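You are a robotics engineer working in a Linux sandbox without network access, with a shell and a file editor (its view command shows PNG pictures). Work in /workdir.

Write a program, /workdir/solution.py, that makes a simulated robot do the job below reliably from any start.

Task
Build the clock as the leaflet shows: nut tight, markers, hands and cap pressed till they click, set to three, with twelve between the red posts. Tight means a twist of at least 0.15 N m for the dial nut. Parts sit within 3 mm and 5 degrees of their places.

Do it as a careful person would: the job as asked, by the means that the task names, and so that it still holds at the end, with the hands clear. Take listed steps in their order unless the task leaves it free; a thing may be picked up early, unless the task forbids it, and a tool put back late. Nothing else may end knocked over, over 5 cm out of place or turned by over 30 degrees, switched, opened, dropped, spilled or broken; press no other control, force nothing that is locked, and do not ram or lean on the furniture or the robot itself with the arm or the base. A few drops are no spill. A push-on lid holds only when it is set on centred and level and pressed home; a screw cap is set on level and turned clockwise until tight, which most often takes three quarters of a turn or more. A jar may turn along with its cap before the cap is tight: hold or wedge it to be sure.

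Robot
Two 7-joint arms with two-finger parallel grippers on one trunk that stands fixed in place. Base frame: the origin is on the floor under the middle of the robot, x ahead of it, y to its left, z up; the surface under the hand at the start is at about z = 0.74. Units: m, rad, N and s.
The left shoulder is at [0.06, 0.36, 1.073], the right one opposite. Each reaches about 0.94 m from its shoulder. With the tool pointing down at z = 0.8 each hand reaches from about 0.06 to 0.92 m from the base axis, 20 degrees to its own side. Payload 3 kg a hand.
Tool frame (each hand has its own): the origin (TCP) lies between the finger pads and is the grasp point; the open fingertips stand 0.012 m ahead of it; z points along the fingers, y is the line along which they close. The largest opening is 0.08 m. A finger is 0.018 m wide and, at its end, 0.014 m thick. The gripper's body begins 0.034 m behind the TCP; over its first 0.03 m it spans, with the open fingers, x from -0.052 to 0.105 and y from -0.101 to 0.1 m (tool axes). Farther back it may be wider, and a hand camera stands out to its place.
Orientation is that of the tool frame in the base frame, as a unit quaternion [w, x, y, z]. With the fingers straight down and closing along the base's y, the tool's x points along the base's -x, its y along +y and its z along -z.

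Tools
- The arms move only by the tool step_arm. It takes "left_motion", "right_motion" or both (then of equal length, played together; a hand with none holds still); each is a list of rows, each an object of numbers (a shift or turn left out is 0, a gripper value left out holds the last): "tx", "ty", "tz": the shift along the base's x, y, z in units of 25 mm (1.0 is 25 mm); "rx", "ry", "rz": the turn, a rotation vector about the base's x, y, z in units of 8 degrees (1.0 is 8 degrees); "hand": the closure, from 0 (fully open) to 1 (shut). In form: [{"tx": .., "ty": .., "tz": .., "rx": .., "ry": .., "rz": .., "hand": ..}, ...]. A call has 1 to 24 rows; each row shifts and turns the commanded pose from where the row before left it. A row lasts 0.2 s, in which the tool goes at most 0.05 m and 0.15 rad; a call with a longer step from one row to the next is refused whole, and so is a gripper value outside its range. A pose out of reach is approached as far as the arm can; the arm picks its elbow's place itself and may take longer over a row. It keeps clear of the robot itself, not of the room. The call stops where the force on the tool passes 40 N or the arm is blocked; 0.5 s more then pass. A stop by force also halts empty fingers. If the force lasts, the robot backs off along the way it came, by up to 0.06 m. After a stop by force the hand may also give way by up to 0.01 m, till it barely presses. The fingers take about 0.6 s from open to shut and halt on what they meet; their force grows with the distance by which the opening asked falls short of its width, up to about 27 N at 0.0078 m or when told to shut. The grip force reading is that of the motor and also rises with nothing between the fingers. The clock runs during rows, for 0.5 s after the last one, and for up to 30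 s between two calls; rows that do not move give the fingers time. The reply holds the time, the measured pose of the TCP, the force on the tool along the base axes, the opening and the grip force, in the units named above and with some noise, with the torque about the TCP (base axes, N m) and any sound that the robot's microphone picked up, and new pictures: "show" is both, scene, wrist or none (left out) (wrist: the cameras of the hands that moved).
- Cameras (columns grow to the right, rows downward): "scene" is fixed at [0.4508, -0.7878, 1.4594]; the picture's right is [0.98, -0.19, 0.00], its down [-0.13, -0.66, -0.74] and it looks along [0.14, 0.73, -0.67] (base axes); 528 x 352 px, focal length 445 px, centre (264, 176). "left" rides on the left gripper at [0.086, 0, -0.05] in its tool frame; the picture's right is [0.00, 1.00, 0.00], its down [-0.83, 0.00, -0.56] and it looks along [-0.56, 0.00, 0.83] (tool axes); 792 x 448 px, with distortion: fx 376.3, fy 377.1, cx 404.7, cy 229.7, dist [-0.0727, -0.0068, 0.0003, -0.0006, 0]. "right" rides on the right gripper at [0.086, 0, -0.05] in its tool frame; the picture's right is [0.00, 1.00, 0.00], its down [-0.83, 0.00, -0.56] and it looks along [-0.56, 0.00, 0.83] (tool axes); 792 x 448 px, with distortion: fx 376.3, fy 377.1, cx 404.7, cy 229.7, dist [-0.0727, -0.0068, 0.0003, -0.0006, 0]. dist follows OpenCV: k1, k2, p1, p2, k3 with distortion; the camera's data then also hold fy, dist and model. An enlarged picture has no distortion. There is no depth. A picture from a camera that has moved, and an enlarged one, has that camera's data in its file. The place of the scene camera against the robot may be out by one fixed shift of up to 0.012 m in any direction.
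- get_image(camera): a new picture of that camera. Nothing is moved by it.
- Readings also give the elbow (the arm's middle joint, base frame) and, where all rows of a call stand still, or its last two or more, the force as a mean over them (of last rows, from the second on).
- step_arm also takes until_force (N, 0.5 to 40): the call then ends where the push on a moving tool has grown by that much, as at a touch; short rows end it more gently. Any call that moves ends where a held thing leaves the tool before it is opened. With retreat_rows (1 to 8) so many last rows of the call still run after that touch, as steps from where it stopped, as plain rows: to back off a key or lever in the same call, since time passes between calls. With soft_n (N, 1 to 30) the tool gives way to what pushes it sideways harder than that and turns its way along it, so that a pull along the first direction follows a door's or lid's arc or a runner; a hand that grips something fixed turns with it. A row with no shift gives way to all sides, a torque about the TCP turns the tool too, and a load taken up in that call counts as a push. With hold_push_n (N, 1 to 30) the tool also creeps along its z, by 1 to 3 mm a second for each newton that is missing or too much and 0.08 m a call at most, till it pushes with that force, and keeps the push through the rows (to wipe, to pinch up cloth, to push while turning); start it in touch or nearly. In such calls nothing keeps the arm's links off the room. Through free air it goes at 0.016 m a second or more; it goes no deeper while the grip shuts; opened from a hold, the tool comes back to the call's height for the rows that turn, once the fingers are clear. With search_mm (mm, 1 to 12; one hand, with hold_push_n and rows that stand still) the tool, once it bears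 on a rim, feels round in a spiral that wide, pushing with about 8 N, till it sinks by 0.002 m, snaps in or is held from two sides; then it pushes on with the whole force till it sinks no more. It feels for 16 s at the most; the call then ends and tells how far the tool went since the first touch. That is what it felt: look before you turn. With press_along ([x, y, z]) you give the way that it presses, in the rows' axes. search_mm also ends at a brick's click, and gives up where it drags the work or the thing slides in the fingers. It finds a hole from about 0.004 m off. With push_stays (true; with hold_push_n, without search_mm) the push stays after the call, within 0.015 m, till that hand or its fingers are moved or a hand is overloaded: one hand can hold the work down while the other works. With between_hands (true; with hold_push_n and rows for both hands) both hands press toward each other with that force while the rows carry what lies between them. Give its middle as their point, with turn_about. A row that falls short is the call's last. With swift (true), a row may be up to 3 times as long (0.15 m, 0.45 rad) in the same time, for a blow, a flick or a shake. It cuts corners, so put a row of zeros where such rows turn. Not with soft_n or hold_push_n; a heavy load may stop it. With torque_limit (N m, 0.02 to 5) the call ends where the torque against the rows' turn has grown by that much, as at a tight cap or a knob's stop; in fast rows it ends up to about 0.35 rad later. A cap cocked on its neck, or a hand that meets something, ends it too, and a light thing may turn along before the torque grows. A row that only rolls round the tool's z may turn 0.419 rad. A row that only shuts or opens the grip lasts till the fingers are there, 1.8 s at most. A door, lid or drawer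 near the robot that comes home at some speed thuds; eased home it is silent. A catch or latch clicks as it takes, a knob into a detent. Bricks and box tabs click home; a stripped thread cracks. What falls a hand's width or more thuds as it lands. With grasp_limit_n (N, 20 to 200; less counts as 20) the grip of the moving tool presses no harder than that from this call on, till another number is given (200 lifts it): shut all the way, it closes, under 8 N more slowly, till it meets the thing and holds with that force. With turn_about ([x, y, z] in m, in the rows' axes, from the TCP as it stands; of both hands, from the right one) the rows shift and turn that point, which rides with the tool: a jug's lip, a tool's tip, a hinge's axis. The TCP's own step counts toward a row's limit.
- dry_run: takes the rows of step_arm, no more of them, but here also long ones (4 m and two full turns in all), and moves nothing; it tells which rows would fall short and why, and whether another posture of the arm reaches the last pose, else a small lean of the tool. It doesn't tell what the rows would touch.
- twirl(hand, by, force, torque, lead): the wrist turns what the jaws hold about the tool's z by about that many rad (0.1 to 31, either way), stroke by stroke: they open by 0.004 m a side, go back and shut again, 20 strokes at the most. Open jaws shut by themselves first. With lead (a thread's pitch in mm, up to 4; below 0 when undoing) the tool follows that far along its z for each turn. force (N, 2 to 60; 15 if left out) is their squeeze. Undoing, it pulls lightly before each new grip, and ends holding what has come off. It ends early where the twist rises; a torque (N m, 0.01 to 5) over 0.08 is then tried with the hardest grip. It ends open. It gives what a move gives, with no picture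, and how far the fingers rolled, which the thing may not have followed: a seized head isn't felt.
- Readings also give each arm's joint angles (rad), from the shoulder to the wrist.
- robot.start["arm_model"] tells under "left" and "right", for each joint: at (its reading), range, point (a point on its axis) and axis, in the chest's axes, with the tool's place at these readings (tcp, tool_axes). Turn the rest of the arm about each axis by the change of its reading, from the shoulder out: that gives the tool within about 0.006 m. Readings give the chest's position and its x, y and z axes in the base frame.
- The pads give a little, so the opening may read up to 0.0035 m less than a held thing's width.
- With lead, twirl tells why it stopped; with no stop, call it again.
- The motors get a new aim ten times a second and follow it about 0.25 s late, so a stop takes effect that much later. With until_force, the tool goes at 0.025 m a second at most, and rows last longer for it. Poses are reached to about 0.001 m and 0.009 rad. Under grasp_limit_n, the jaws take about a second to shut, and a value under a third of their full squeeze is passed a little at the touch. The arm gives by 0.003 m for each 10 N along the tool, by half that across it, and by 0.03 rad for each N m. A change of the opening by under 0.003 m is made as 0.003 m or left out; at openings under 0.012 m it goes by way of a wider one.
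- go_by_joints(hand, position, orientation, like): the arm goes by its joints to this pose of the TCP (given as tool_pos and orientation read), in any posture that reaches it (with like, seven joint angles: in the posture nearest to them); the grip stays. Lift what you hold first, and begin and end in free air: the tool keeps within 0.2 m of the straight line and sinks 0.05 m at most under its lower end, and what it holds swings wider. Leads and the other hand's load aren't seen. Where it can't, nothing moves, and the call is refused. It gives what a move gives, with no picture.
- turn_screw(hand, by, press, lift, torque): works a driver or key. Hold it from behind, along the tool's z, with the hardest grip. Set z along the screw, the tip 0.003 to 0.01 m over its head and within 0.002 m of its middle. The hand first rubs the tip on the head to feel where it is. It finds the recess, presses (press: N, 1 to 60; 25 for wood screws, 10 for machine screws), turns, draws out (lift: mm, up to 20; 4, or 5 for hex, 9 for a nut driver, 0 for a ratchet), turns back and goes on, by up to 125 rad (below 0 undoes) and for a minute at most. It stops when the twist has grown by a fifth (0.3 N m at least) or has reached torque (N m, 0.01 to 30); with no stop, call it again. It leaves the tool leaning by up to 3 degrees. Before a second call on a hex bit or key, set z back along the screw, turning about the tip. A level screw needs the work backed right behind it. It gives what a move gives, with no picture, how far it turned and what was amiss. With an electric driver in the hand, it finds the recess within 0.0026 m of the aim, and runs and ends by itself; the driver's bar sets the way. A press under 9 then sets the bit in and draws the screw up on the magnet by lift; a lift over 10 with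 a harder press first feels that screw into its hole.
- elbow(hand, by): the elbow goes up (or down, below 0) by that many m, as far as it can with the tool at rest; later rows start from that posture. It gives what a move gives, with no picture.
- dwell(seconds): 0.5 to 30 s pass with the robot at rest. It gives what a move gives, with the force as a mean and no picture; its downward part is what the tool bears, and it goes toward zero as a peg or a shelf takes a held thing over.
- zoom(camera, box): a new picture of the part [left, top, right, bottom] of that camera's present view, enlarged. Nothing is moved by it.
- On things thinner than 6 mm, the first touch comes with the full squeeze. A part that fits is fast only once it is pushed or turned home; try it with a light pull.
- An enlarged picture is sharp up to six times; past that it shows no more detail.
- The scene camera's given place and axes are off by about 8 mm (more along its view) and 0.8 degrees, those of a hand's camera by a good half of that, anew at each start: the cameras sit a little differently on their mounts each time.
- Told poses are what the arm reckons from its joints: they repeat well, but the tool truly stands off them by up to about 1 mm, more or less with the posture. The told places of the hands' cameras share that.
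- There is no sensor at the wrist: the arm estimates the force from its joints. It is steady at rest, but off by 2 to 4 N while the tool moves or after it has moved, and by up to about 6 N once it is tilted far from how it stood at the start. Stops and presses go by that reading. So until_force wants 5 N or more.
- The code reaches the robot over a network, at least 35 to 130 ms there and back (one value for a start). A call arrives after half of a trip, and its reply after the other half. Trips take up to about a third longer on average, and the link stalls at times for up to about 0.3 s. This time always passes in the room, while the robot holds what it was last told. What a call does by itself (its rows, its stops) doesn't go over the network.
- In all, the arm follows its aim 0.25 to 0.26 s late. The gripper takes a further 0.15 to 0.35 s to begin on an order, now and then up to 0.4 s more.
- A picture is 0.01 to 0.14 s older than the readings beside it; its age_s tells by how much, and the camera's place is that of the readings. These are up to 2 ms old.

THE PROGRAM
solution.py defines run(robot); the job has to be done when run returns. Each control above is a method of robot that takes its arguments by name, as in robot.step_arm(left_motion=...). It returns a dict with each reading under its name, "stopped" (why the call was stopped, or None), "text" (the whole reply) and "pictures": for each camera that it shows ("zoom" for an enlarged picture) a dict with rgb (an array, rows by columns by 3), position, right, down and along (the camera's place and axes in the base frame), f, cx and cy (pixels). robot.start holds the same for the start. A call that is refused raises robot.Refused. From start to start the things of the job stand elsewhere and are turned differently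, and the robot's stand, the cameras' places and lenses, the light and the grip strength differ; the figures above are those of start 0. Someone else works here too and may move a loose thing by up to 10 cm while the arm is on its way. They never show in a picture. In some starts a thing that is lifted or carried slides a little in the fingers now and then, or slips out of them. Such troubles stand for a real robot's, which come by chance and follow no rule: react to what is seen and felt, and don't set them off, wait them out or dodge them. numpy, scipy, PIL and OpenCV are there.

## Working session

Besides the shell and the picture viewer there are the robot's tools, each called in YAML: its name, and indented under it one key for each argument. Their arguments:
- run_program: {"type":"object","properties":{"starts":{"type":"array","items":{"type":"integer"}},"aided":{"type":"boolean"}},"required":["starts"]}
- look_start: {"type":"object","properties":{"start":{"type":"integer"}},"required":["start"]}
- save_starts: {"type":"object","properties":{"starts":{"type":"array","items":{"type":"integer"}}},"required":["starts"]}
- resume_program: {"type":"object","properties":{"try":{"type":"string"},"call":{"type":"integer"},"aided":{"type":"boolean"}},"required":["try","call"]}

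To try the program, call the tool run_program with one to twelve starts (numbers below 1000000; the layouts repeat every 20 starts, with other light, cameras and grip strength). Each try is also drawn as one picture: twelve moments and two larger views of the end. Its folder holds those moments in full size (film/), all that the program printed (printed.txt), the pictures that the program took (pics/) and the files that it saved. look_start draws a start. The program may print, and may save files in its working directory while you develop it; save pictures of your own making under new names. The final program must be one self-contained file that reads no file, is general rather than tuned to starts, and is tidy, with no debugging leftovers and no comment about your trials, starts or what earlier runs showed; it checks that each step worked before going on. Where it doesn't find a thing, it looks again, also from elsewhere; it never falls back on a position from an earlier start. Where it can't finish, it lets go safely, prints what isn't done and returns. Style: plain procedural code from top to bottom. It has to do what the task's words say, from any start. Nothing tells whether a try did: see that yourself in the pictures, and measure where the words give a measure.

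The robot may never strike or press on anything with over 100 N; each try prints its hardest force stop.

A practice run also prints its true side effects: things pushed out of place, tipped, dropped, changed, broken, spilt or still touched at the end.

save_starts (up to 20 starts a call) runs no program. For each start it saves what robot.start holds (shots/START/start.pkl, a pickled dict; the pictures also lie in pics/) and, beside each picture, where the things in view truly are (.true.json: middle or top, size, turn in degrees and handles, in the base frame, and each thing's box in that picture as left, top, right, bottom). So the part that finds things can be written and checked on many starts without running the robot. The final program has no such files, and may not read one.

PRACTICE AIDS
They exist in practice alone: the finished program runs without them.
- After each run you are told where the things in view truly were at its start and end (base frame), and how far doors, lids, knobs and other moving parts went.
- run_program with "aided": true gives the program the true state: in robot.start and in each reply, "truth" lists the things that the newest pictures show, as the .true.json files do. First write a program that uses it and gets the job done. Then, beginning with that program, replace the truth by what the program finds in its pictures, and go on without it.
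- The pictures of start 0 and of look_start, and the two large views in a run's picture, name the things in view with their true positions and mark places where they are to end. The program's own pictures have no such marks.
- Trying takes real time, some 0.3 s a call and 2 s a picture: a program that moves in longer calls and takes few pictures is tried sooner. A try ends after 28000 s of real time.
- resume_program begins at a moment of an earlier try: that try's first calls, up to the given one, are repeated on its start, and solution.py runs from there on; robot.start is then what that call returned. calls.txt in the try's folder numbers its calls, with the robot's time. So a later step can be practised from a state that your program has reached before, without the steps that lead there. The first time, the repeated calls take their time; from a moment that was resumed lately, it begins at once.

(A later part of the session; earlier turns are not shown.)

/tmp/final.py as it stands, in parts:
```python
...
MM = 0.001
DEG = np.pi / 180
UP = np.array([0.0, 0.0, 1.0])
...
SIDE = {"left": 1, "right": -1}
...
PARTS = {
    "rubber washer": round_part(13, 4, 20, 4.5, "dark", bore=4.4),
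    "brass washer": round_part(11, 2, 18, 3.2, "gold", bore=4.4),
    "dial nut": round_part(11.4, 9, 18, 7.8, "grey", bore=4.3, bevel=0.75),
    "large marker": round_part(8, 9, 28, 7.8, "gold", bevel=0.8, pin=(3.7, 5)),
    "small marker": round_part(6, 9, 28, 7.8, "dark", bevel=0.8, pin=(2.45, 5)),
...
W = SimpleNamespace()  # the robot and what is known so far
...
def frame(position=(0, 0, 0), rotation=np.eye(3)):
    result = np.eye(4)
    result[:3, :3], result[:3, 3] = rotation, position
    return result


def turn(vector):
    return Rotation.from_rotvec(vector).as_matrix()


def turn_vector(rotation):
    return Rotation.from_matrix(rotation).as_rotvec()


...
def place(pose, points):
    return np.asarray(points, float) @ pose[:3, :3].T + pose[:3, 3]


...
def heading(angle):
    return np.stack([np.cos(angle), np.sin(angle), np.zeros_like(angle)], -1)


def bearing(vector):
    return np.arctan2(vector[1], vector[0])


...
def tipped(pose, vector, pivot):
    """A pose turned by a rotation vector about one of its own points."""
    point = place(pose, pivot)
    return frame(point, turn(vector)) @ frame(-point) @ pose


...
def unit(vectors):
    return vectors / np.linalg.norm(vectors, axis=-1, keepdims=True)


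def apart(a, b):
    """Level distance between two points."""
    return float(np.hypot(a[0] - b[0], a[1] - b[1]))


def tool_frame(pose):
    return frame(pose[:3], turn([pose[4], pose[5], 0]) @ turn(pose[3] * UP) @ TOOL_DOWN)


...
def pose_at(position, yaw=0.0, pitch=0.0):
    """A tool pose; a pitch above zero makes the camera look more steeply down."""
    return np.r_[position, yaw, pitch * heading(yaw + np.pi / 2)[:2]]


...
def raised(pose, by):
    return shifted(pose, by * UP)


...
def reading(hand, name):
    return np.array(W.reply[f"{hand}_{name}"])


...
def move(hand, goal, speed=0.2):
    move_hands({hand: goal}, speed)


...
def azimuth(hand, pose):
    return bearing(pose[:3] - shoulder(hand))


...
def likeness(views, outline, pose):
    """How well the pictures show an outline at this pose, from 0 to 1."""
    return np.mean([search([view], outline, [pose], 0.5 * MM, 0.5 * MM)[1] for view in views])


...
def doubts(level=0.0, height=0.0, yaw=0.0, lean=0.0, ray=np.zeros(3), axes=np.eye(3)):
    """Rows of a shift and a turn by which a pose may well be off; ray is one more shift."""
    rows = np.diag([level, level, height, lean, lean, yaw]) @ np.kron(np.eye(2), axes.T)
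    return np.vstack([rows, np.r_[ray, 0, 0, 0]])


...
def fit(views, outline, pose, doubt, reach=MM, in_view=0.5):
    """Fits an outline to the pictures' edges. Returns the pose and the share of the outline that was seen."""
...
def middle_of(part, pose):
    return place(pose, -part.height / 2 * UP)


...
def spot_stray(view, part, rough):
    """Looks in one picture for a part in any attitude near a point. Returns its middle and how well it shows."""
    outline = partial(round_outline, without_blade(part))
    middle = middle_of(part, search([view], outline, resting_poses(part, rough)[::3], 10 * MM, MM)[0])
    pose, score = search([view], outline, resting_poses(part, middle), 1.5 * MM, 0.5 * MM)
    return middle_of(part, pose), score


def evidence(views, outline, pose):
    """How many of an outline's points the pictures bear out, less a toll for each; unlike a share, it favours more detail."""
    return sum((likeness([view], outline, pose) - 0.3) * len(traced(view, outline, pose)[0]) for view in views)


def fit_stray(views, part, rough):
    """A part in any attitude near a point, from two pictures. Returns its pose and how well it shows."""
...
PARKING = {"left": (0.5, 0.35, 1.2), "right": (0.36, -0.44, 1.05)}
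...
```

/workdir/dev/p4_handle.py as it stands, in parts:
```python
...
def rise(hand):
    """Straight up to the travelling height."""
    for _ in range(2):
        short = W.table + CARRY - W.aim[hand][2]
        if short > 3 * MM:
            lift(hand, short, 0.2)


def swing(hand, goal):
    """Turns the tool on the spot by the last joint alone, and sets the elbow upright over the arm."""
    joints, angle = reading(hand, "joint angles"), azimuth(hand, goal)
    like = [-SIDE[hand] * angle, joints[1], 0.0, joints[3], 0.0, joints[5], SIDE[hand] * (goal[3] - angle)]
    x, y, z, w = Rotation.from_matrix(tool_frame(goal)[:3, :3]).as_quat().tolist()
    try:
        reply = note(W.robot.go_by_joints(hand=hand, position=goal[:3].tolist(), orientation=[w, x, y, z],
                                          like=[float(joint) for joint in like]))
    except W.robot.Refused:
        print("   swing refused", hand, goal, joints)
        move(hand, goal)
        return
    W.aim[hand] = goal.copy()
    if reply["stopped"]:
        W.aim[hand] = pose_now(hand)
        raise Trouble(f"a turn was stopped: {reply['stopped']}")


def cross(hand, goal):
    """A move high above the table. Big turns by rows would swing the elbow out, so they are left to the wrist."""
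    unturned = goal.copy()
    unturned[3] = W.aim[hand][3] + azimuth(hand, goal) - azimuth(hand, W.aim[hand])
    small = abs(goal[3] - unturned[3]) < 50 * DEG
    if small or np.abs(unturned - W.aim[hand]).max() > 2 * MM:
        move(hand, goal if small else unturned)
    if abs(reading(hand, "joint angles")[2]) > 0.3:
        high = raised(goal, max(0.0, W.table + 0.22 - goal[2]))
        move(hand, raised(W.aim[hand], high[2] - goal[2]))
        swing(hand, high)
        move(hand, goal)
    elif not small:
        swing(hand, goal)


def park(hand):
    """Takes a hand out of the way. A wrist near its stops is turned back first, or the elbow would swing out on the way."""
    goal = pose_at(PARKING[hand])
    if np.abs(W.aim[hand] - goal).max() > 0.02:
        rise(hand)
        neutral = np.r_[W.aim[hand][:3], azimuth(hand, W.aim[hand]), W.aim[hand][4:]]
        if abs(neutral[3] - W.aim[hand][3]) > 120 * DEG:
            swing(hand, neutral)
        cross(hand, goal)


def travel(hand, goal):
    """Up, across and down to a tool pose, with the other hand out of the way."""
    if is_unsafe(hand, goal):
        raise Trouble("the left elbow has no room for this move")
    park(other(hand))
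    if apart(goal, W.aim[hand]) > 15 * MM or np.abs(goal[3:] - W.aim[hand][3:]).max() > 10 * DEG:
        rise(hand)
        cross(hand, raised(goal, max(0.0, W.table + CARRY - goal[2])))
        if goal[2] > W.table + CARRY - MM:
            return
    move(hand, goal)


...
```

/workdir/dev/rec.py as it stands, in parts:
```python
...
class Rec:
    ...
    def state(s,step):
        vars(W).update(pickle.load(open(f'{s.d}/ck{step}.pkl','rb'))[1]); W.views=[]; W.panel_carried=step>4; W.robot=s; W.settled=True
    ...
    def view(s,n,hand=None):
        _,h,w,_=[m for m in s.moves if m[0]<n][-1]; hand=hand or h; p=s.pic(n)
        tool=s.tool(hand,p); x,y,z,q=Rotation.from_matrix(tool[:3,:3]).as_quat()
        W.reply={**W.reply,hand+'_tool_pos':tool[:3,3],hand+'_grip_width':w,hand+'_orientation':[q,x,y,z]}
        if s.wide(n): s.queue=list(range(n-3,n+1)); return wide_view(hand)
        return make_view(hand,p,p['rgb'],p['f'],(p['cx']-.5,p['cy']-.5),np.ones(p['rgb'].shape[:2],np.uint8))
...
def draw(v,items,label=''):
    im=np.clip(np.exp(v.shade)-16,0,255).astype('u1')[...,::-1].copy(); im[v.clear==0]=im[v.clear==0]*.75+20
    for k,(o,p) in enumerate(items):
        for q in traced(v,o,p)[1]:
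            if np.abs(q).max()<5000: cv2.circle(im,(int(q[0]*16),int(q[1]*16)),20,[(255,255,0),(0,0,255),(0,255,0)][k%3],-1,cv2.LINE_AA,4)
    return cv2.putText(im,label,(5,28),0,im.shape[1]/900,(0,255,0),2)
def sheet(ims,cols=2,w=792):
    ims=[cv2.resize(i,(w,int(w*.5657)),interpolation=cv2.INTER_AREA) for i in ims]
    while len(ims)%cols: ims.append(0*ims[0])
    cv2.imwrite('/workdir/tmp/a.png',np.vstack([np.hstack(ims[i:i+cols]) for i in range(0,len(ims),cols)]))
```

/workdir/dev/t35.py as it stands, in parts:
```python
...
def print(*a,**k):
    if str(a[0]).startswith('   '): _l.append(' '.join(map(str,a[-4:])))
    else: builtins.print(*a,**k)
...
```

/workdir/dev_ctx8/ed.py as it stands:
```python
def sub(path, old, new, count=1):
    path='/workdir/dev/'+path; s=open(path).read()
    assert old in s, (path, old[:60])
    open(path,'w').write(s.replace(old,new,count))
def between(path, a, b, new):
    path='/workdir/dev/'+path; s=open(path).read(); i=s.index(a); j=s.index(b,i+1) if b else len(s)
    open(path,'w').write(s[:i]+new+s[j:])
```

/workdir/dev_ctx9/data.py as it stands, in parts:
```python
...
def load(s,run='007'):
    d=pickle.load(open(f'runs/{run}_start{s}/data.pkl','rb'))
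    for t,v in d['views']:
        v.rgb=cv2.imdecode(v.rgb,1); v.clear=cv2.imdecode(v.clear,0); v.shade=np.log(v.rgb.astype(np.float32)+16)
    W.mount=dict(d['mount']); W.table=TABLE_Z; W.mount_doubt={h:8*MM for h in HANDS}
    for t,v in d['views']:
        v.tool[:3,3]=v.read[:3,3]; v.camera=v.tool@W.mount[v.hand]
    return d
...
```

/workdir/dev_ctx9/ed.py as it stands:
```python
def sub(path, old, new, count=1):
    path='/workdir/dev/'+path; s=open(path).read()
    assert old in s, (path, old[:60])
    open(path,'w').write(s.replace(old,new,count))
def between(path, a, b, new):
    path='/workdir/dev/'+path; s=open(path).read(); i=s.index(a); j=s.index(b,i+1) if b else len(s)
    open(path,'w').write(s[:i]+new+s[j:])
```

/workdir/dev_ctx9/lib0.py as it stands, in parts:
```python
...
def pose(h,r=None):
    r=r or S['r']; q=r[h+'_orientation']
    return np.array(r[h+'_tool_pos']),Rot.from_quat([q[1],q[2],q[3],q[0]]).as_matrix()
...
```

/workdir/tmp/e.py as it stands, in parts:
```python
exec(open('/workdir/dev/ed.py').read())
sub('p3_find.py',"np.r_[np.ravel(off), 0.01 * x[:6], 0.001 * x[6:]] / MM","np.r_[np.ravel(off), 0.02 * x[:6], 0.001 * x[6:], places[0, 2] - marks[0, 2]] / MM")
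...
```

```bash
cd /workdir; cat > dev/t45.py <<'E'
exec(open('/workdir/dev/rec.py').read())
s=pickle.load(open(sorted(glob.glob('/workdir/shots/*/start.pkl'))[0],'rb'))
def fk(hand,q):
    m=s['arm_model'][hand]; T=np.eye(4); pts=[]
    for p,a,d in zip(m['point'],m['axis'],np.array(q)-m['at']):
        pts.append(place(T,p)); T=T@frame(p,turn(unit(np.array(a))*d))@frame(-np.array(p))
    tool=T@frame(m['tcp'],Rotation.from_matrix(np.array(m['tool_axes']).T).as_matrix()); tool[2,3]+=1.073
    return tool,pts[3]+[0,0,1.073]
def ik(hand,pose,j3=0.):
    g=tool_frame(pose); az=azimuth(hand,pose); q0=np.array([-SIDE[hand]*az-j3,.2,j3,2,0,1,SIDE[hand]*(pose[3]-az)])
    def f(q):
        t=fk(hand,q)[0]; return np.r_[t[:3,3]-g[:3,3],turn_vector(t[:3,:3]@g[:3,:3].T)*.3,q[2]-j3]
    r=least_squares(f,q0); return r.x
if __name__=='__main__':
  for hand,starts in (('left',[(.66,-.115,0),(.52,-.1,0),(.73,-.1,0),(.45,-.17,0),(.36,.2,0),(.7,.26,0),(.6,-.05,-170),(.6,-.05,60)]),('right',[(.66,-.115,0),(.52,-.1,0),(.7,.0,0),(.6,.25,0),(.37,-.3,0),(.7,-.4,0),(.6,-.05,170)])):
    for x,y,yaw in starts:
        a=pose_at((x,y,.88),yaw*DEG)
        for j3 in (-.4,0,.4):
            qa=ik(hand,a,j3); qb=ik(hand,pose_at(PARKING[hand])); q0=ik(hand,a)
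            P=np.array([fk(hand,qa+(qb-qa)*t)[0][:3,3] for t in np.linspace(0,1,21)]); E=np.array([fk(hand,qa+(qb-qa)*t)[1] for t in np.linspace(0,1,21)])
            S=np.array([fk(hand,qa+(q0-qa)*t)[0][:3,3] for t in np.linspace(0,1,11)])-a[:3]
            print(hand,x,y,yaw,j3,'min z %.3f max x %.3f (+%.3f)'%(P[:,2].min(),P[:,0].max(),P[:,0].max()-x),'z at 1/4 %.3f'%P[5,2],'elbow y %.3f'%np.abs(E[:,1]).max(),'in place dev',S[5]*1000)
E
python3 dev/t45.py
```

```text
left 0.66 -0.115 0 -0.4 min z 0.880 max x 0.692 (+0.032) z at 1/4 0.992 elbow y 0.363 in place dev [-1.43  3.17 -7.9 ]
left 0.66 -0.115 0 0 min z 0.880 max x 0.686 (+0.026) z at 1/4 0.999 elbow y 0.361 in place dev [-0.  0. -0.]
left 0.66 -0.115 0 0.4 min z 0.880 max x 0.680 (+0.020) z at 1/4 0.992 elbow y 0.361 in place dev [-3.42  0.66 -7.9 ]
left 0.52 -0.1 0 -0.4 min z 0.880 max x 0.582 (+0.062) z at 1/4 0.970 elbow y 0.365 in place dev [-1.33  2.37 -6.57]
left 0.52 -0.1 0 0 min z 0.880 max x 0.588 (+0.068) z at 1/4 0.979 elbow y 0.362 in place dev [-0.  0.  0.]
left 0.52 -0.1 0 0.4 min z 0.880 max x 0.592 (+0.072) z at 1/4 0.970 elbow y 0.361 in place dev [-2.38  1.33 -6.57]
left 0.73 -0.1 0 -0.4 min z 0.880 max x 0.778 (+0.048) z at 1/4 1.015 elbow y 0.362 in place dev [-3.9   3.97 -4.22]
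left 0.73 -0.1 0 0 min z 0.880 max x 0.758 (+0.028) z at 1/4 1.013 elbow y 0.361 in place dev [-3.07  2.11 -0.07]
left 0.73 -0.1 0 0.4 min z 0.880 max x 0.739 (+0.009) z at 1/4 1.015 elbow y 0.361 in place dev [-5.11  2.21 -4.21]
left 0.45 -0.17 0 -0.4 min z 0.880 max x 0.569 (+0.119) z at 1/4 0.971 elbow y 0.365 in place dev [-0.96  2.64 -6.76]
left 0.45 -0.17 0 0 min z 0.880 max x 0.573 (+0.123) z at 1/4 0.980 elbow y 0.362 in place dev [-0.  0.  0.]
left 0.45 -0.17 0 0.4 min z 0.880 max x 0.577 (+0.127) z at 1/4 0.971 elbow y 0.361 in place dev [-2.24  1.7  -6.76]
left 0.36 0.2 0 -0.4 min z 0.880 max x 0.504 (+0.144) z at 1/4 0.945 elbow y 0.384 in place dev [ 0.67 -0.28  1.35]
left 0.36 0.2 0 0 min z 0.880 max x 0.504 (+0.144) z at 1/4 0.945 elbow y 0.364 in place dev [-0.  0. -0.]
left 0.36 0.2 0 0.4 min z 0.880 max x 0.503 (+0.143) z at 1/4 0.945 elbow y 0.361 in place dev [ 0.6  -0.41  1.35]
left 0.7 0.26 0 -0.4 min z 0.880 max x 0.700 (+-0.000) z at 1/4 0.970 elbow y 0.364 in place dev [-2.45  1.1  -6.5 ]
left 0.7 0.26 0 0 min z 0.880 max x 0.700 (+-0.000) z at 1/4 0.979 elbow y 0.361 in place dev [-0.  0.  0.]
left 0.7 0.26 0 0.4 min z 0.880 max x 0.700 (+-0.000) z at 1/4 0.970 elbow y 0.378 in place dev [-2.67 -0.31 -6.5 ]
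left 0.6 -0.05 -170 -0.4 min z 0.880 max x 0.622 (+0.022) z at 1/4 0.974 elbow y 0.364 in place dev [-1.71  2.5  -7.23]
left 0.6 -0.05 -170 0 min z 0.880 max x 0.626 (+0.026) z at 1/4 0.983 elbow y 0.361 in place dev [-0.  0.  0.]
left 0.6 -0.05 -170 0.4 min z 0.880 max x 0.628 (+0.028) z at 1/4 0.974 elbow y 0.361 in place dev [-2.86  0.97 -7.23]
left 0.6 -0.05 60 -0.4 min z 0.880 max x 0.622 (+0.022) z at 1/4 0.974 elbow y 0.364 in place dev [-1.7   2.5  -7.23]
left 0.6 -0.05 60 0 min z 0.880 max x 0.627 (+0.027) z at 1/4 0.983 elbow y 0.361 in place dev [-0.  0.  0.]
left 0.6 -0.05 60 0.4 min z 0.880 max x 0.628 (+0.028) z at 1/4 0.974 elbow y 0.361 in place dev [-2.86  0.97 -7.23]
right 0.66 -0.115 0 -0.4 min z 0.880 max x 0.660 (+-0.000) z at 1/4 0.958 elbow y 0.373 in place dev [-2.13 -1.65 -6.5 ]
right 0.66 -0.115 0 0 min z 0.880 max x 0.660 (+-0.000) z at 1/4 0.968 elbow y 0.360 in place dev [-0. -0.  0.]
right 0.66 -0.115 0 0.4 min z 0.880 max x 0.660 (+-0.000) z at 1/4 0.958 elbow y 0.350 in place dev [-2.68 -0.32 -6.5 ]
right 0.52 -0.1 0 -0.4 min z 0.880 max x 0.521 (+0.001) z at 1/4 0.941 elbow y 0.379 in place dev [-1.04 -0.62 -2.93]
right 0.52 -0.1 0 0 min z 0.880 max x 0.524 (+0.004) z at 1/4 0.948 elbow y 0.362 in place dev [-0. -0. -0.]
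right 0.52 -0.1 0 0.4 min z 0.880 max x 0.526 (+0.006) z at 1/4 0.941 elbow y 0.344 in place dev [-1.07 -0.58 -2.93]
right 0.7 0.0 0 -0.4 min z 0.880 max x 0.704 (+0.004) z at 1/4 0.977 elbow y 0.370 in place dev [-2.06 -2.78 -8.04]
right 0.7 0.0 0 0 min z 0.880 max x 0.702 (+0.002) z at 1/4 0.986 elbow y 0.360 in place dev [-0. -0.  0.]
right 0.7 0.0 0 0.4 min z 0.880 max x 0.700 (+-0.000) z at 1/4 0.977 elbow y 0.350 in place dev [-3.44 -0.32 -8.04]
right 0.6 0.25 0 -0.4 min z 0.880 max x 0.739 (+0.139) z at 1/4 1.015 elbow y 0.368 in place dev [-3.7  -5.79 -4.24]
right 0.6 0.25 0 0 min z 0.880 max x 0.708 (+0.108) z at 1/4 1.012 elbow y 0.360 in place dev [-3.35 -3.78 -0.09]
right 0.6 0.25 0 0.4 min z 0.880 max x 0.678 (+0.078) z at 1/4 1.015 elbow y 0.352 in place dev [-5.3  -4.38 -4.24]
right 0.37 -0.3 0 -0.4 min z 0.880 max x 0.388 (+0.018) z at 1/4 0.920 elbow y 0.402 in place dev [0.84 0.18 1.54]
right 0.37 -0.3 0 0 min z 0.880 max x 0.388 (+0.018) z at 1/4 0.920 elbow y 0.364 in place dev [ 0. -0. -0.]
right 0.37 -0.3 0 0.4 min z 0.880 max x 0.388 (+0.018) z at 1/4 0.920 elbow y 0.327 in place dev [0.84 0.15 1.54]
right 0.7 -0.4 0 -0.4 min z 0.880 max x 0.700 (+-0.000) z at 1/4 0.957 elbow y 0.375 in place dev [-2.56 -0.5  -6.32]
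right 0.7 -0.4 0 0 min z 0.880 max x 0.700 (+-0.000) z at 1/4 0.967 elbow y 0.376 in place dev [-0. -0.  0.]
right 0.7 -0.4 0 0.4 min z 0.880 max x 0.700 (+-0.000) z at 1/4 0.957 elbow y 0.427 in place dev [-2.48  0.82 -6.32]
right 0.6 -0.05 170 -0.4 min z 0.880 max x 0.600 (+0.000) z at 1/4 0.954 elbow y 0.374 in place dev [-1.76 -1.61 -5.8 ]
right 0.6 -0.05 170 0 min z 0.880 max x 0.602 (+0.002) z at 1/4 0.964 elbow y 0.360 in place dev [-0. -0.  0.]
right 0.6 -0.05 170 0.4 min z 0.880 max x 0.601 (+0.001) z at 1/4 0.954 elbow y 0.347 in place dev [-2.28 -0.7  -5.8 ]
```

```bash
cd /workdir; ls shots | head -30 | tr '\n' ' '; f=$(ls shots/*/pics/*scene.true.json shots/*/*scene.true.json 2>/dev/null | head -1); echo $f; python3 - <<E
import json
d=json.load(open('$f')); print(type(d)); 
for t in (d if isinstance(d,list) else d.get('things',d))[:40]: print(str(t)[:150])
E
```

```text
0 1 10 11 12 13 14 15 16 17 18 19 2 3 4 5 6 7 8 9 shots/0/pics/000_scene.true.json
<class 'dict'>
{'name': 'clock cradle', 'centre': [0.66, -0.115, 0.772], 'size': [0.206, 0.206, 0.063], 'yaw': -81.0, 'tilt': 0, 'foot_top_z': [0.74, 0.803], 'box': 
{'name': 'clock movement', 'centre': [0.485, -0.291, 0.779], 'size': [0.055, 0.074, 0.06], 'yaw': 26.0, 'tilt': 0, 'foot_top_z': [0.749, 0.809], 'box'
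{'name': 'rubber washer', 'centre': [0.664, 0.209, 0.758], 'size': [0.026, 0.026, 0.004], 'yaw': -87.0, 'tilt': 0, 'foot_top_z': [0.756, 0.76], 'box':
{'name': 'poured panel', 'centre': [0.685, -0.371, 0.792], 'size': [0.18, 0.18, 0.006], 'yaw': -92.0, 'tilt': 0, 'foot_top_z': [0.789, 0.795], 'box': 
{'name': 'brass washer', 'centre': [0.667, 0.155, 0.757], 'size': [0.022, 0.022, 0.002], 'yaw': -87.0, 'tilt': 0, 'foot_top_z': [0.756, 0.758], 'box':
{'name': 'dial nut', 'centre': [0.67, 0.1, 0.753], 'size': [0.023, 0.022, 0.009], 'yaw': -87.0, 'tilt': 0, 'foot_top_z': [0.749, 0.758], 'box': [279, 
{'name': 'large marker', 'centre': [0.51, 0.201, 0.761], 'size': [0.016, 0.016, 0.014], 'yaw': -87.0, 'tilt': 0, 'foot_top_z': [0.753, 0.768], 'box': 
{'name': 'small marker', 'centre': [0.554, 0.203, 0.761], 'size': [0.012, 0.012, 0.014], 'yaw': -87.0, 'tilt': 0, 'foot_top_z': [0.753, 0.768]}
{'name': 'small marker', 'centre': [0.556, 0.157, 0.761], 'size': [0.012, 0.012, 0.014], 'yaw': -87.0, 'tilt': 0, 'foot_top_z': [0.753, 0.768]}
{'name': 'large marker', 'centre': [0.512, 0.155, 0.761], 'size': [0.016, 0.016, 0.014], 'yaw': -87.0, 'tilt': 0, 'foot_top_z': [0.753, 0.768], 'box':
{'name': 'small marker', 'centre': [0.558, 0.111, 0.761], 'size': [0.012, 0.012, 0.014], 'yaw': -87.0, 'tilt': 0, 'foot_top_z': [0.753, 0.768]}
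{'name': 'small marker', 'centre': [0.561, 0.065, 0.761], 'size': [0.012, 0.012, 0.014], 'yaw': -87.0, 'tilt': 0, 'foot_top_z': [0.753, 0.768]}
{'name': 'large marker', 'centre': [0.514, 0.109, 0.761], 'size': [0.016, 0.016, 0.014], 'yaw': -87.0, 'tilt': 0, 'foot_top_z': [0.753, 0.768], 'box':
{'name': 'small marker', 'centre': [0.597, 0.205, 0.761], 'size': [0.012, 0.012, 0.014], 'yaw': -87.0, 'tilt': 0, 'foot_top_z': [0.753, 0.768]}
{'name': 'small marker', 'centre': [0.6, 0.159, 0.761], 'size': [0.012, 0.012, 0.014], 'yaw': -87.0, 'tilt': 0, 'foot_top_z': [0.753, 0.768]}
{'name': 'large marker', 'centre': [0.517, 0.063, 0.761], 'size': [0.016, 0.016, 0.014], 'yaw': -87.0, 'tilt': 0, 'foot_top_z': [0.753, 0.768], 'box':
```

View /workdir/runs/056_start149/film.png

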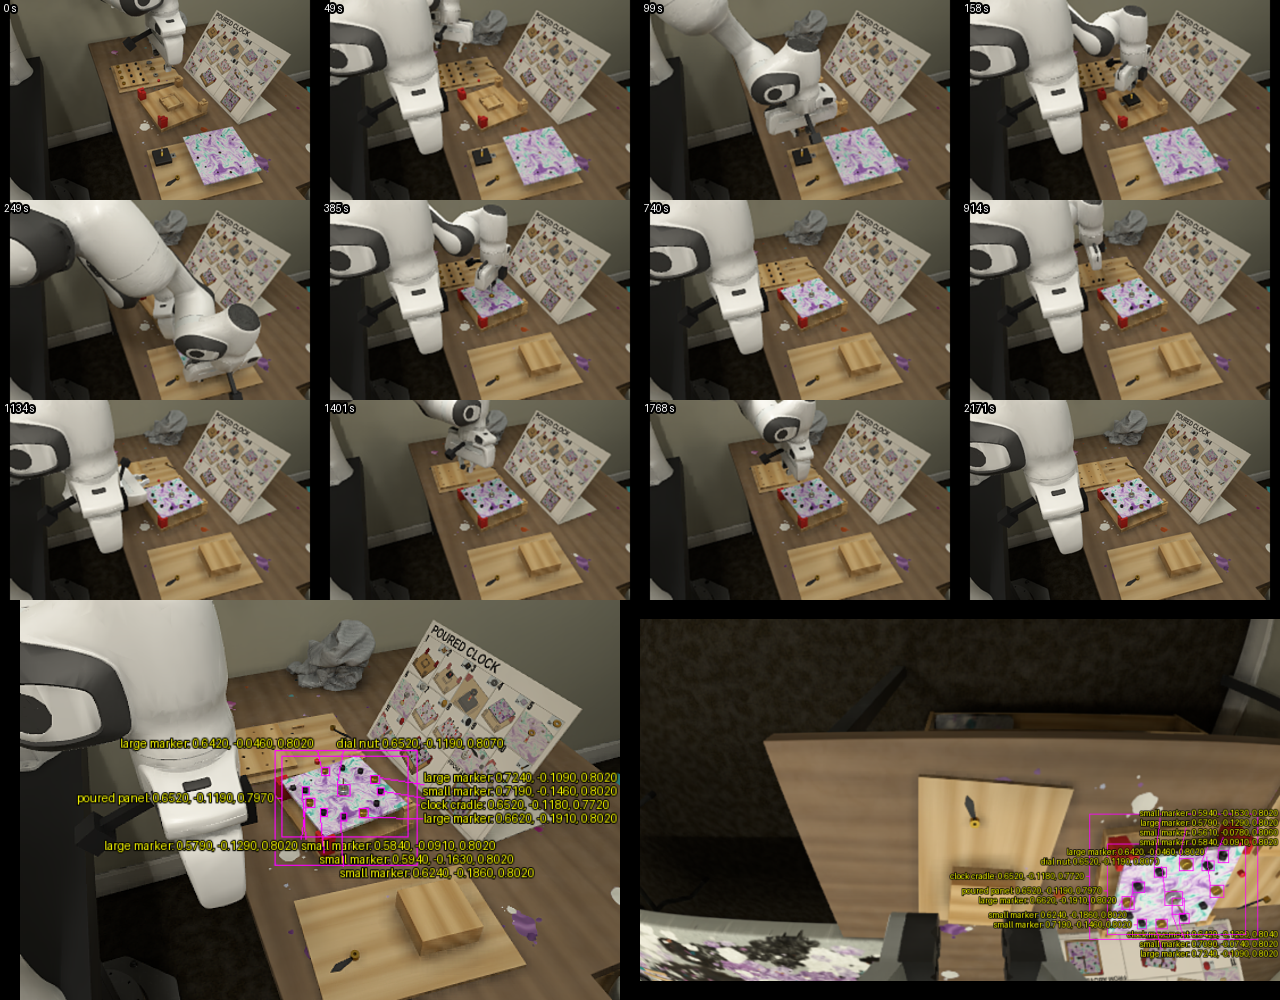

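```bash
cd /workdir; cat > /tmp/e6.py <<'E'
exec(open('/workdir/dev/ed.py').read())
between('p4_handle.py','def cross(hand, goal):','def travel(','''def cross(hand, goal):
    """A move high above the table. Big turns by rows would swing the elbow out, so they are left to the wrist.
    An elbow that has drifted is set upright; the tool dips meanwhile, so over the clock it goes higher first."""
    unturned = goal.copy()
    unturned[3] = W.aim[hand][3] + azimuth(hand, goal) - azimuth(hand, W.aim[hand])
    small = abs(goal[3] - unturned[3]) < 50 * DEG
    if small or np.abs(unturned - W.aim[hand]).max() > 2 * MM:
        move(hand, goal if small else unturned)
    drift = abs(reading(hand, "joint angles")[2])
    if drift > 0.5 and goal[2] < W.table + 0.2 and W.cradle is not None and apart(goal, W.cradle[:3, 3]) < 0.14:
        move(hand, raised(W.aim[hand], 50 * MM))
        swing(hand, raised(goal, 50 * MM))
        move(hand, goal)
    elif drift > 0.3 or not small:
        swing(hand, goal)


def park(hand):
    """Takes a hand out of the way. The left arm goes by its joints, since on a straight way its elbow would swing outward."""
    goal = pose_at(PARKING[hand])
    if np.abs(W.aim[hand] - goal).max() > 0.02:
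        rise(hand)
        neutral = np.r_[W.aim[hand][:3], azimuth(hand, W.aim[hand]), W.aim[hand][4:]]
        if abs(neutral[3] - W.aim[hand][3]) > 120 * DEG:
            swing(hand, neutral)
        (swing if hand == "left" else cross)(hand, goal)


''')
sub('p4_handle.py','''    """Turns the tool on the spot by the last joint alone, and sets the elbow upright over the arm."""''','''    """Goes to a tool pose by the joints, which leaves turns to the last one and sets the elbow upright over the arm."""''')
E
python3 /tmp/e6.py; grep -n -E "== step 1[5-9]|stray|plan|grip|set down|Trouble|thud|40 N|held|SLID" runs/056_start149/log.txt | sed -n '/step 15/,$p' | cut -c1-200 | head -90
```

```text
481:== step 15 small marker 5 call 558 real 699 elbow y 0.28
491:   grip [0.52 0.   4.55] 0 False
494:  #572 t888 step_arm 9  l [573.2  35.8 879.8] F[0. 1. 0.] w0.0 stopped in row 4 (left hand): the held thing left the tool; the commanded pose is now the measured one
495:Trouble with the small marker 5: the small marker slipped out of the fingers
516:   stray small marker [553.2   73.91 757.86] [552.48  74.44 762.51] 0 -180 0.92 True
518:   plan left 60 0 -5.0 0.002
525:   grip [-5.07 -0.    4.99] 60 False
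532:   set down 0 [ 1.21 -0.54 -0.38]
542:   stray small marker [567.92 -78.36 804.61] [566.9  -78.71 808.58] 1 -43 0.93 True
551:   grip [0.09 0.01 3.87] 0 False
558:   held -0.25 [-0.06  0.27  3.86] 0.0 0.84
565:  #660 t1004 step_arm 1{'hand': 0.74375}  l [ 594.8 -163.5  813.1] F[-1.  0.  0.] w20.5  stopped in row 1 (left hand): the force on the tool passed its limit at 40 N (the readings are from after t
577:== step 16 small marker 6 call 672 real 828 elbow y 0.30
588:   grip [ 0.5  -0.01  4.06] -45 False
596:   held -0.39 [0.27 0.24 4.07] 0.0 0.9
605:== step 17 small marker 7 call 705 real 866 elbow y 0.32
615:   grip [-0.13  0.    4.99] 0 False
622:   held -0.05 [-0.16  0.2   5.01] 0.0 0.86
631:== step 18 small marker 8 call 731 real 891 elbow y 0.31
643:   stray small marker [579.07  75.24 763.22] [578.19  75.7  762.87] 180 90 0.8 True
645:   plan left -45 0 0.0 0.002
651:   grip [ 0.31 -0.   13.23] -45 False
659:   set down 90 [0.37 0.42 6.45]
670:   stray small marker [564.27 -78.27 804.54] [565.7  -77.84 800.37] 75 92 0.53 True
693:   stray small marker [408.65  31.5  757.86] [405.41  24.52 776.06] 74 180 0.2 False
694:Trouble with the small marker 8: the small marker was not found
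732:   stray small marker [564.42 -78.74 804.62] [565.38 -77.65 801.77] 77 89 0.51 True
743:   stray small marker [756.87 158.73 757.86] [747.08 170.58 749.14] 180 90 0.43 False
751:   stray small marker [408.68  27.5  757.86] [405.21  27.23 769.15] 100 0 0.3 True
752:Trouble with the small marker 8: the small marker was not found
791:   stray small marker [564.54 -78.57 804.08] [565.82 -77.35 800.09] 80 93 0.53 True
802:   stray small marker [756.77 158.72 757.86] [747.72 170.33 756.34] 26 -41 0.7 False
810:   stray small marker [408.69  28.   757.86] [405.32  30.45 776.27] 74 180 0.17 False
811:Trouble with the small marker 8: the small marker was not found
850:   stray small marker [564.84 -78.65 803.95] [564.23 -78.16 805.11] 92 -173 0.71 True
852:   plan left -173 0 0.0 0.0
863:Trouble with the small marker 8: the small marker could not be gripped
885:   stray small marker [564.54 -78.78 804.6 ] [565.02 -78.49 802.9 ] 17 8 0.54 True
912:   stray small marker [756.98 158.69 757.86] [747.56 170.14 756.49] 29 -143 0.7 False
918:   stray small marker [408.73  26.5  757.86] [403.53  25.1  776.88] 101 0 0.34 False
919:Trouble with the small marker 8: the small marker was not found
957:   stray small marker [564.68 -78.58 804.38] [565.67 -77.54 801.47] 76 88 0.51 True
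962:   stray small marker [408.51  25.   757.86] [404.03  22.92 775.35] 101 0 0.33 True
963:Trouble with the small marker 8: the small marker was not found
968:== step 19 end call 1446
```

```bash
cd /workdir; sed -n '556,576p;631,672p;850,864p' runs/056_start149/log.txt | cut -c1-230; cat dev/m2.py | head -30; ls runs/056_start149/v07[3-9]*.jpg runs/056_start149/v08[0-2]*.jpg | sed 's/.*\///' | tr '\n' ' '
```

```text
   dial [-0.42  0.39  0.15] 0.99
  #654 t996 step_arm 2  l [ 595.1 -163.4  828.2] F[1. 1. 2.] w10.5 
   held -0.25 [-0.06  0.27  3.86] 0.0 0.84
   hole 1 [0.04 0.07 0.02] 0.79
  #657 t999 step_arm 2  l [ 594.5 -163.7  819.3] F[-0.  1.  1.] w10.5 
  #658 t1001 step_arm 7 {'until_force': 6.0} l [ 594.9 -163.4  813.2] F[-2.  2.  4.] w10.5 
   down [ 0.28 -0.14  0.28]
  #659 t1003 step_arm 8 {'hold_push_n': 20, 'press_along': [0, 0, -1]} l [ 595.1 -163.6  813. ] F[-8.  9. 20.] w10.5 
   pushed False
  #660 t1004 step_arm 1{'hand': 0.74375}  l [ 594.8 -163.5  813.1] F[-1.  0.  0.] w20.5  stopped in row 1 (left hand): the force on the tool passed its limit at 40 N (the readings are from after the stop); the commanded pose is no
  #661 t1006 step_arm 1{'hand': 0.74375}  l [ 594.7 -163.6  813.2] F[-1.  1.  0.] w20.5 
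  #662 t1007 step_arm 2  l [ 595.2 -163.5  842.6] F[-1. -1. -0.] w20.5 
  #663 t1008 step_arm 1  l [ 594.5 -163.4  862. ] F[-1. -0.  1.] w20.5 
   dial [-0.67 -0.18 -0.2 ] 0.9
   sits [ 0.29 -0.26  0.52] 0.97 0.95
  #667 t1011 step_arm 1{'hand': 1.0}  l [ 594.5 -163.7  862.2] F[-1. -0.  1.] w0.0 
  #668 t1012 step_arm 1  l [ 593.7 -163.4  842.1] F[-0.  1.  2.] w0.0 
  #669 t1016 step_arm 20 {'until_force': 6.0} l [ 593.7 -163.4  823.3] F[-1.  0.  3.] w0.0  stopped in row 19 (left hand): the force on the tool changed by as much as was asked; the commanded pose now lies on the row's line, as fa
  #670 t1018 step_arm 8 {'hold_push_n': 28, 'press_along': [0, 0, -1]} l [ 594.2 -163.7  821.8] F[-10.   8.  28.] w0.0 heard: snap 
   top press [ 0.24 -0.54  0.95] True
  #671 t1019 step_arm 2  l [ 593.8 -163.3  837.5] F[-1.  1.  0.] w0.0 
== step 18 small marker 8 call 731 real 891 elbow y 0.31
  #732 t1090 step_arm 1{'hand': 0.7250000000000001}  l [583.7 -90.9 833.4] F[-0.  1.  2.] w20.5 
  #733 t1091 step_arm 2  l [584.  -91.1 880.7] F[-1.  0.  0.] w20.5 
  #734 t1092 step_arm 5  l [579.4  75.4 879.4] F[-1.  1.  0.] w20.5 
   part small marker [579.07  74.97 767.07] 0.87 True
  #737 t1095 step_arm 2  l [579.7  74.8 800.8] F[-2. -1.  1.] w20.5 
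   part small marker [577.87  75.96 769.15] 0.89 True
  #740 t1097 step_arm 2  l [578.8  74.4 879.4] F[-1.  0.  1.] w20.5 
  #741 t1098 step_arm 2  l [576.4  75.2 883.5] F[-1.  1.  2.] w20.5 
  #742 t1100 go_by_joints 0 [ 0.61  0.44 -0.06  1.95 -0.25  0.91 -0.84] l [575.8  74.  883.2] F[-0.  0.  2.] w20.5 
  #745 t1104 step_arm 3  l [580.1  72.6 883.9] F[-0.  0.  1.] w20.5 
  #746 t1106 go_by_joints 0 [0.41 0.5  0.07 1.84 0.09 1.03 0.42] l [580.1  71.8 883.5] F[0. 1. 1.] w20.5 
   stray small marker [579.07  75.24 763.22] [578.19  75.7  762.87] 180 90 0.8 True
  #749 t1111 step_arm 1{'hand': 0.7250000000000001}  l [580.1  72.2 883.3] F[0. 1. 1.] w20.5 
   plan left -45 0 0.0 0.002
  #750 t1114 step_arm 8  l [578.   75.2 879.9] F[ 0.  2. -1.] w20.5 
  #751 t1114 step_arm 1  l [578.1  75.4 879.7] F[-0.  2. -1.] w20.5 
  #752 t1119 step_arm 21 {'until_force': 6.0} l [578.9  75.1 795.7] F[-2.  0.  1.] w20.5 
  #753 t1122 step_arm 13 {'until_force': 6.0} l [578.3  75.5 771.6] F[-2.  2.  5.] w20.5 
  #754 t1124 step_arm 1{'hand': 1.0}  l [578.5  75.6 771.6] F[-0.  2.  5.] w10.7 
   grip [ 0.31 -0.   13.23] -45 False
  #755 t1125 step_arm 3  l [578.4  75.4 780.8] F[0. 1. 1.] w10.7 
  #756 t1126 step_arm 3  l [578.1  75.6 878.9] F[0. 0. 1.] w10.7 
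  #757 t1128 step_arm 4  l [556.9 -79.9 879.9] F[0. 1. 1.] w10.7 
  #758 t1131 go_by_joints 0 [ 0.71  0.57  0.02  1.76 -0.01  0.81 -2.27] l [555.9 -79.4 879.9] F[-1.  0.  2.] w10.7 
  #759 t1134 step_arm 12  l [556.7 -79.8 880.1] F[0. 4. 4.] w10.7 
  #760 t1138 step_arm 16 {'until_force': 9} l [556.5 -79.3 817.3] F[-2.  5.  2.] w10.7 
  #761 t1140 step_arm 12 {'until_force': 6.0} l [556.5 -79.  812.3] F[0. 5. 3.] w10.7  stopped in row 7 (left hand): the force on the tool changed by as much as was asked; the commanded pose now lies on the row's line, as far alon
   set down 90 [0.37 0.42 6.45]
  #762 t1141 step_arm 1{'hand': 0.74125}  l [556.4 -79.1 812.3] F[0. 4. 2.] w20.8 
  #763 t1142 step_arm 2  l [555.8 -79.3 842.5] F[-0.  4.  0.] w20.8 
  #764 t1143 step_arm 1  l [556.5 -79.3 879.5] F[-0.  3.  2.] w20.8 
  #765 t1146 step_arm 12  l [556.  -79.6 879.9] F[1. 1. 2.] w20.8 
  #766 t1148 step_arm 3  l [565.1 -82.  957.1] F[-0.  1. -0.] w20.8 
  #767 t1152 go_by_joints 0 [0.57 0.69 0.11 1.31 0.17 1.44 0.63] l [565.8 -82.4 957.6] F[0. 0. 1.] w20.8 
  #773 t1162 step_arm 3  l [562.4 -80.9 925. ] F[0. 0. 1.] w20.8 
  #774 t1164 go_by_joints 0 [ 0.74  0.67 -0.    1.43 -0.07  1.29 -0.28] l [562.8 -80.7 925.3] F[-1. -0.  1.] w20.8 
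  #777 t1166 step_arm 3  l [566.9 -79.8 925.1] F[-1.  0.  0.] w20.8 
  #778 t1170 go_by_joints 0 [0.52 0.59 0.17 1.61 0.18 1.06 1.09] l [567.  -80.2 924.3] F[0. 1. 1.] w20.8 
   stray small marker [564.27 -78.27 804.54] [565.7  -77.84 800.37] 75 92 0.53 True
  #781 t1174 step_arm 4  l [561.8 -81.6 958. ] F[0. 0. 2.] w20.8 
  #782 t1177 go_by_joints 0 [ 0.75  0.74  0.01  1.22 -0.11  1.55 -0.27] l [562.4 -80.9 957.7] F[0. 0. 2.] w20.8 
   stray small marker [564.84 -78.65 803.95] [564.23 -78.16 805.11] 92 -173 0.71 True
  #1199 t1780 step_arm 1{'hand': 0.7250000000000001}  l [ 499.7  350.1 1200.5] F[0. 1. 2.] w20.8 
   plan left -173 0 0.0 0.0
  #1200 t1783 step_arm 11  r [ 358.9 -440.  1049.3] F[2. 0. 0.] w20.5 
  #1201 t1784 step_arm 1  r [ 359.2 -439.9 1049.3] F[2. 1. 1.] w20.5 
  #1202 t1785 go_by_joints 0 [-0.26 -0.76 -0.01  2.8  -0.    1.09 -0.26] r [ 360.2 -440.3 1050. ] F[ 1. -0. -0.] w20.5 
  #1203 t1786 step_arm 1  r [ 360.1 -440.2 1050.1] F[ 1. -1. -0.] w20.5 
  #1204 t1790 step_arm 14  l [570.8 -76.2 879.9] F[-2.  2.  2.] w20.8 
  #1205 t1795 go_by_joints 0 [ 0.69  0.6   0.03  1.72 -0.02  0.82 -2.29] l [569.6 -77.6 879.6] F[0. 2. 1.] w20.8 
  #1206 t1796 step_arm 1  l [569.7 -77.5 879.7] F[0. 2. 1.] w20.8 
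  #1207 t1799 step_arm 11 {'until_force': 6.0} l [569.9 -77.8 836.9] F[-0.  1.  2.] w20.8 
  #1208 t1802 step_arm 13 {'until_force': 6.0} l [569.8 -78.  821.9] F[-1.  0.  2.] w23.0  stopped in row 11 (left hand): the force on the tool changed by as much as was asked; the commanded pose now lies on the row's line, as far
  #1209 t1803 step_arm 1  l [569.8 -78.  821.9] F[-1.  0.  2.] w23.0 
Trouble with the small marker 8: the small marker could not be gripped
  #1211 t1805 step_arm 1{'hand': 0.6125}  l [569.8 -77.6 822.2] F[-1. -0.  2.] w31.0 
import sys,cv2,numpy as np,glob
# m2.py cols width RUN:n ...   (n may be 'last' or a-b)
cols=int(sys.argv[1]); w=int(sys.argv[2]); fs=[]
for a in sys.argv[3:]:
    run,ns=a.split(':'); allf=sorted(glob.glob(f'/workdir/runs/{run}/v*.jpg'))
    for n in ns.split(','):
        if n=='last': fs.append((run,allf[-1])); continue
        lo,hi=(n.split('-')+[n])[:2]
        fs+=[(run,f) for f in allf if int(lo)<=int(f[-8:-4])<=int(hi)]
h=int(w*.5657); ims=[cv2.putText(cv2.resize(cv2.imread(f),(w,h),interpolation=cv2.INTER_AREA),r[-7:],(w-110,18),0,.6,(0,255,0),2) for r,f in fs]
while len(ims)%cols: ims.append(0*ims[0])
cv2.imwrite('/workdir/tmp/a.png',np.vstack([np.hstack(ims[i:i+cols]) for i in range(0,len(ims),cols)]))
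v0736.jpg v0739.jpg v0744.jpg v0748.jpg v0772.jpg v0776.jpg v0780.jpg v0787.jpg v0793.jpg v0799.jpg v0805.jpg v0811.jpg v0817.jpg v0827.jpg 
```

```bash
cd /workdir; python3 dev/m2.py 3 600 056_start149:736,744,748,772,776,780
```

```text
(no output)
```

View /workdir/tmp/a.png

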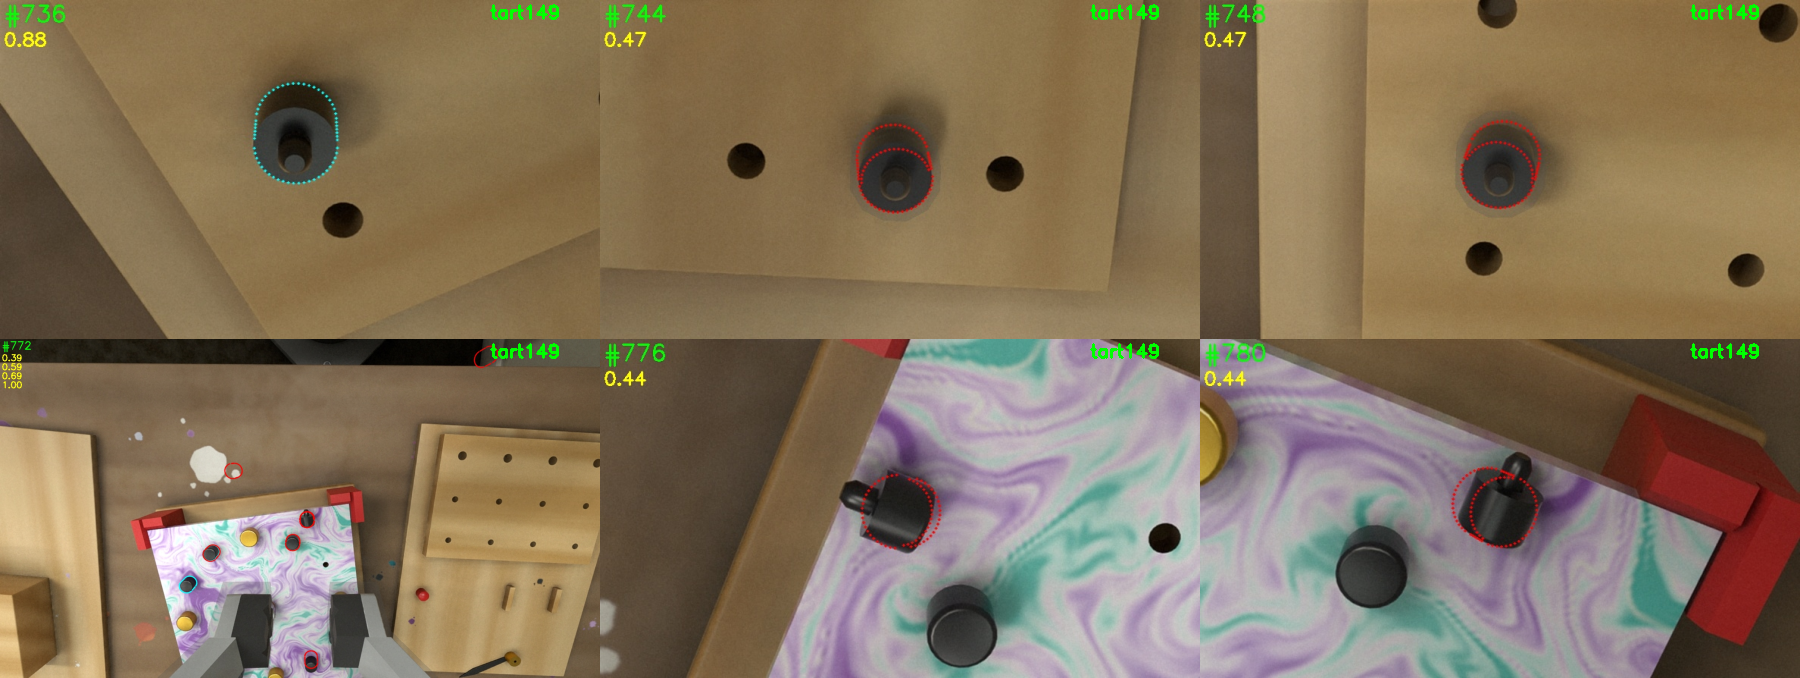

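```bash
cd /workdir; for d in runs/0{26,29,32,37,40,42,47,51,55,56}_*; do n=$(grep -c "slipped out" $d/log.txt); [ $n -gt 0 ] && echo "$(basename $d): $(grep 'slipped out' $d/log.txt | sed 's/Trouble with the //; s/:.*//' | tr '\n' ',') last step $(grep '^== step' $d/log.txt | tail -1 | cut -d' ' -f3) $(grep -h 'GAVE' $d/printed.txt)"; done; ls -d runs/0{26,29,32,37,40,42,47,51,55,56}_* | wc -l
cat > dev/t46.py <<'E'
exec(open('/workdir/dev/rec.py').read())
r=Rec('056_start149'); r.state(18); vs=[r.view(776),r.view(780)]; part=PARTS['small marker']
rough=np.array([564.27,-78.27,804.54])*MM
mid,sc=spot_stray(vs[0],part,rough); print(mid*1000,sc)
true=tipped(frame(np.array([564.23,-78.16,805.6])*MM+part.height/2*UP),90*DEG*heading(7*DEG+np.pi/2),-part.height/2*UP)
o=partial(fallen_outline,part)
print(bearing(-true[:,2])/DEG)
t2=fit(vs,o,true,doubts(MM,MM,lean=6*DEG,axes=true[:3,:3]),MM)[0]
for p in (true,t2): print(middle_of(part,p)*1000,evidence(vs,o,p),[likeness([v],o,p) for v in vs],likeness(vs,partial(round_outline,part),p))
p,s=fit_stray(vs,part,rough); print(middle_of(part,p)*1000,evidence(vs,o,p),s)
sheet([draw(v,[(o,t2),(o,p)]) for v in vs])
E
python3 dev/t46.py
```

```text
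026_start21: TROUBLE rubber washer, last step 22 
026_start27: TROUBLE rubber washer, last step 22 
040_start58: TROUBLE rubber washer, last step 23 GAVE UP last look at the clock
040_start64: TROUBLE large marker 1, last step 23 GAVE UP last look at the clock
040_start65: TROUBLE minute hand, last step 23 
040_start67: TROUBLE rubber washer, last step 21 GAVE UP minute hand
040_start73: TROUBLE hour hand, last step 23 GAVE UP last look at the clock
042_start67: TROUBLE rubber washer, last step 23 
051_start106: TROUBLE movement, last step 5 
051_start110: TROUBLE rubber washer,TROUBLE rubber washer,TROUBLE rubber washer, last step 5 
055_start128: small marker 5, last step 19 GAVE UP small marker 8
056_start143: small marker 8,small marker 8, last step 19 GAVE UP small marker 8
056_start149: small marker 5, last step 19 GAVE UP small marker 8
71
[564.27 -78.77 804.54] 0.6861130271469799
-173.0
[564.23 -78.16 805.6 ] 48.30590676628748 [np.float64(0.4523305494804343), np.float64(0.5640996812634232)] 0.7152352180372148
[563.92 -78.01 806.1 ] 44.92486611131886 [np.float64(0.45686561706079465), np.float64(0.5304177114850576)] 0.722269809726345
[564.83 -78.63 803.67] 31.062106562278743 0.4734736501208887
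```

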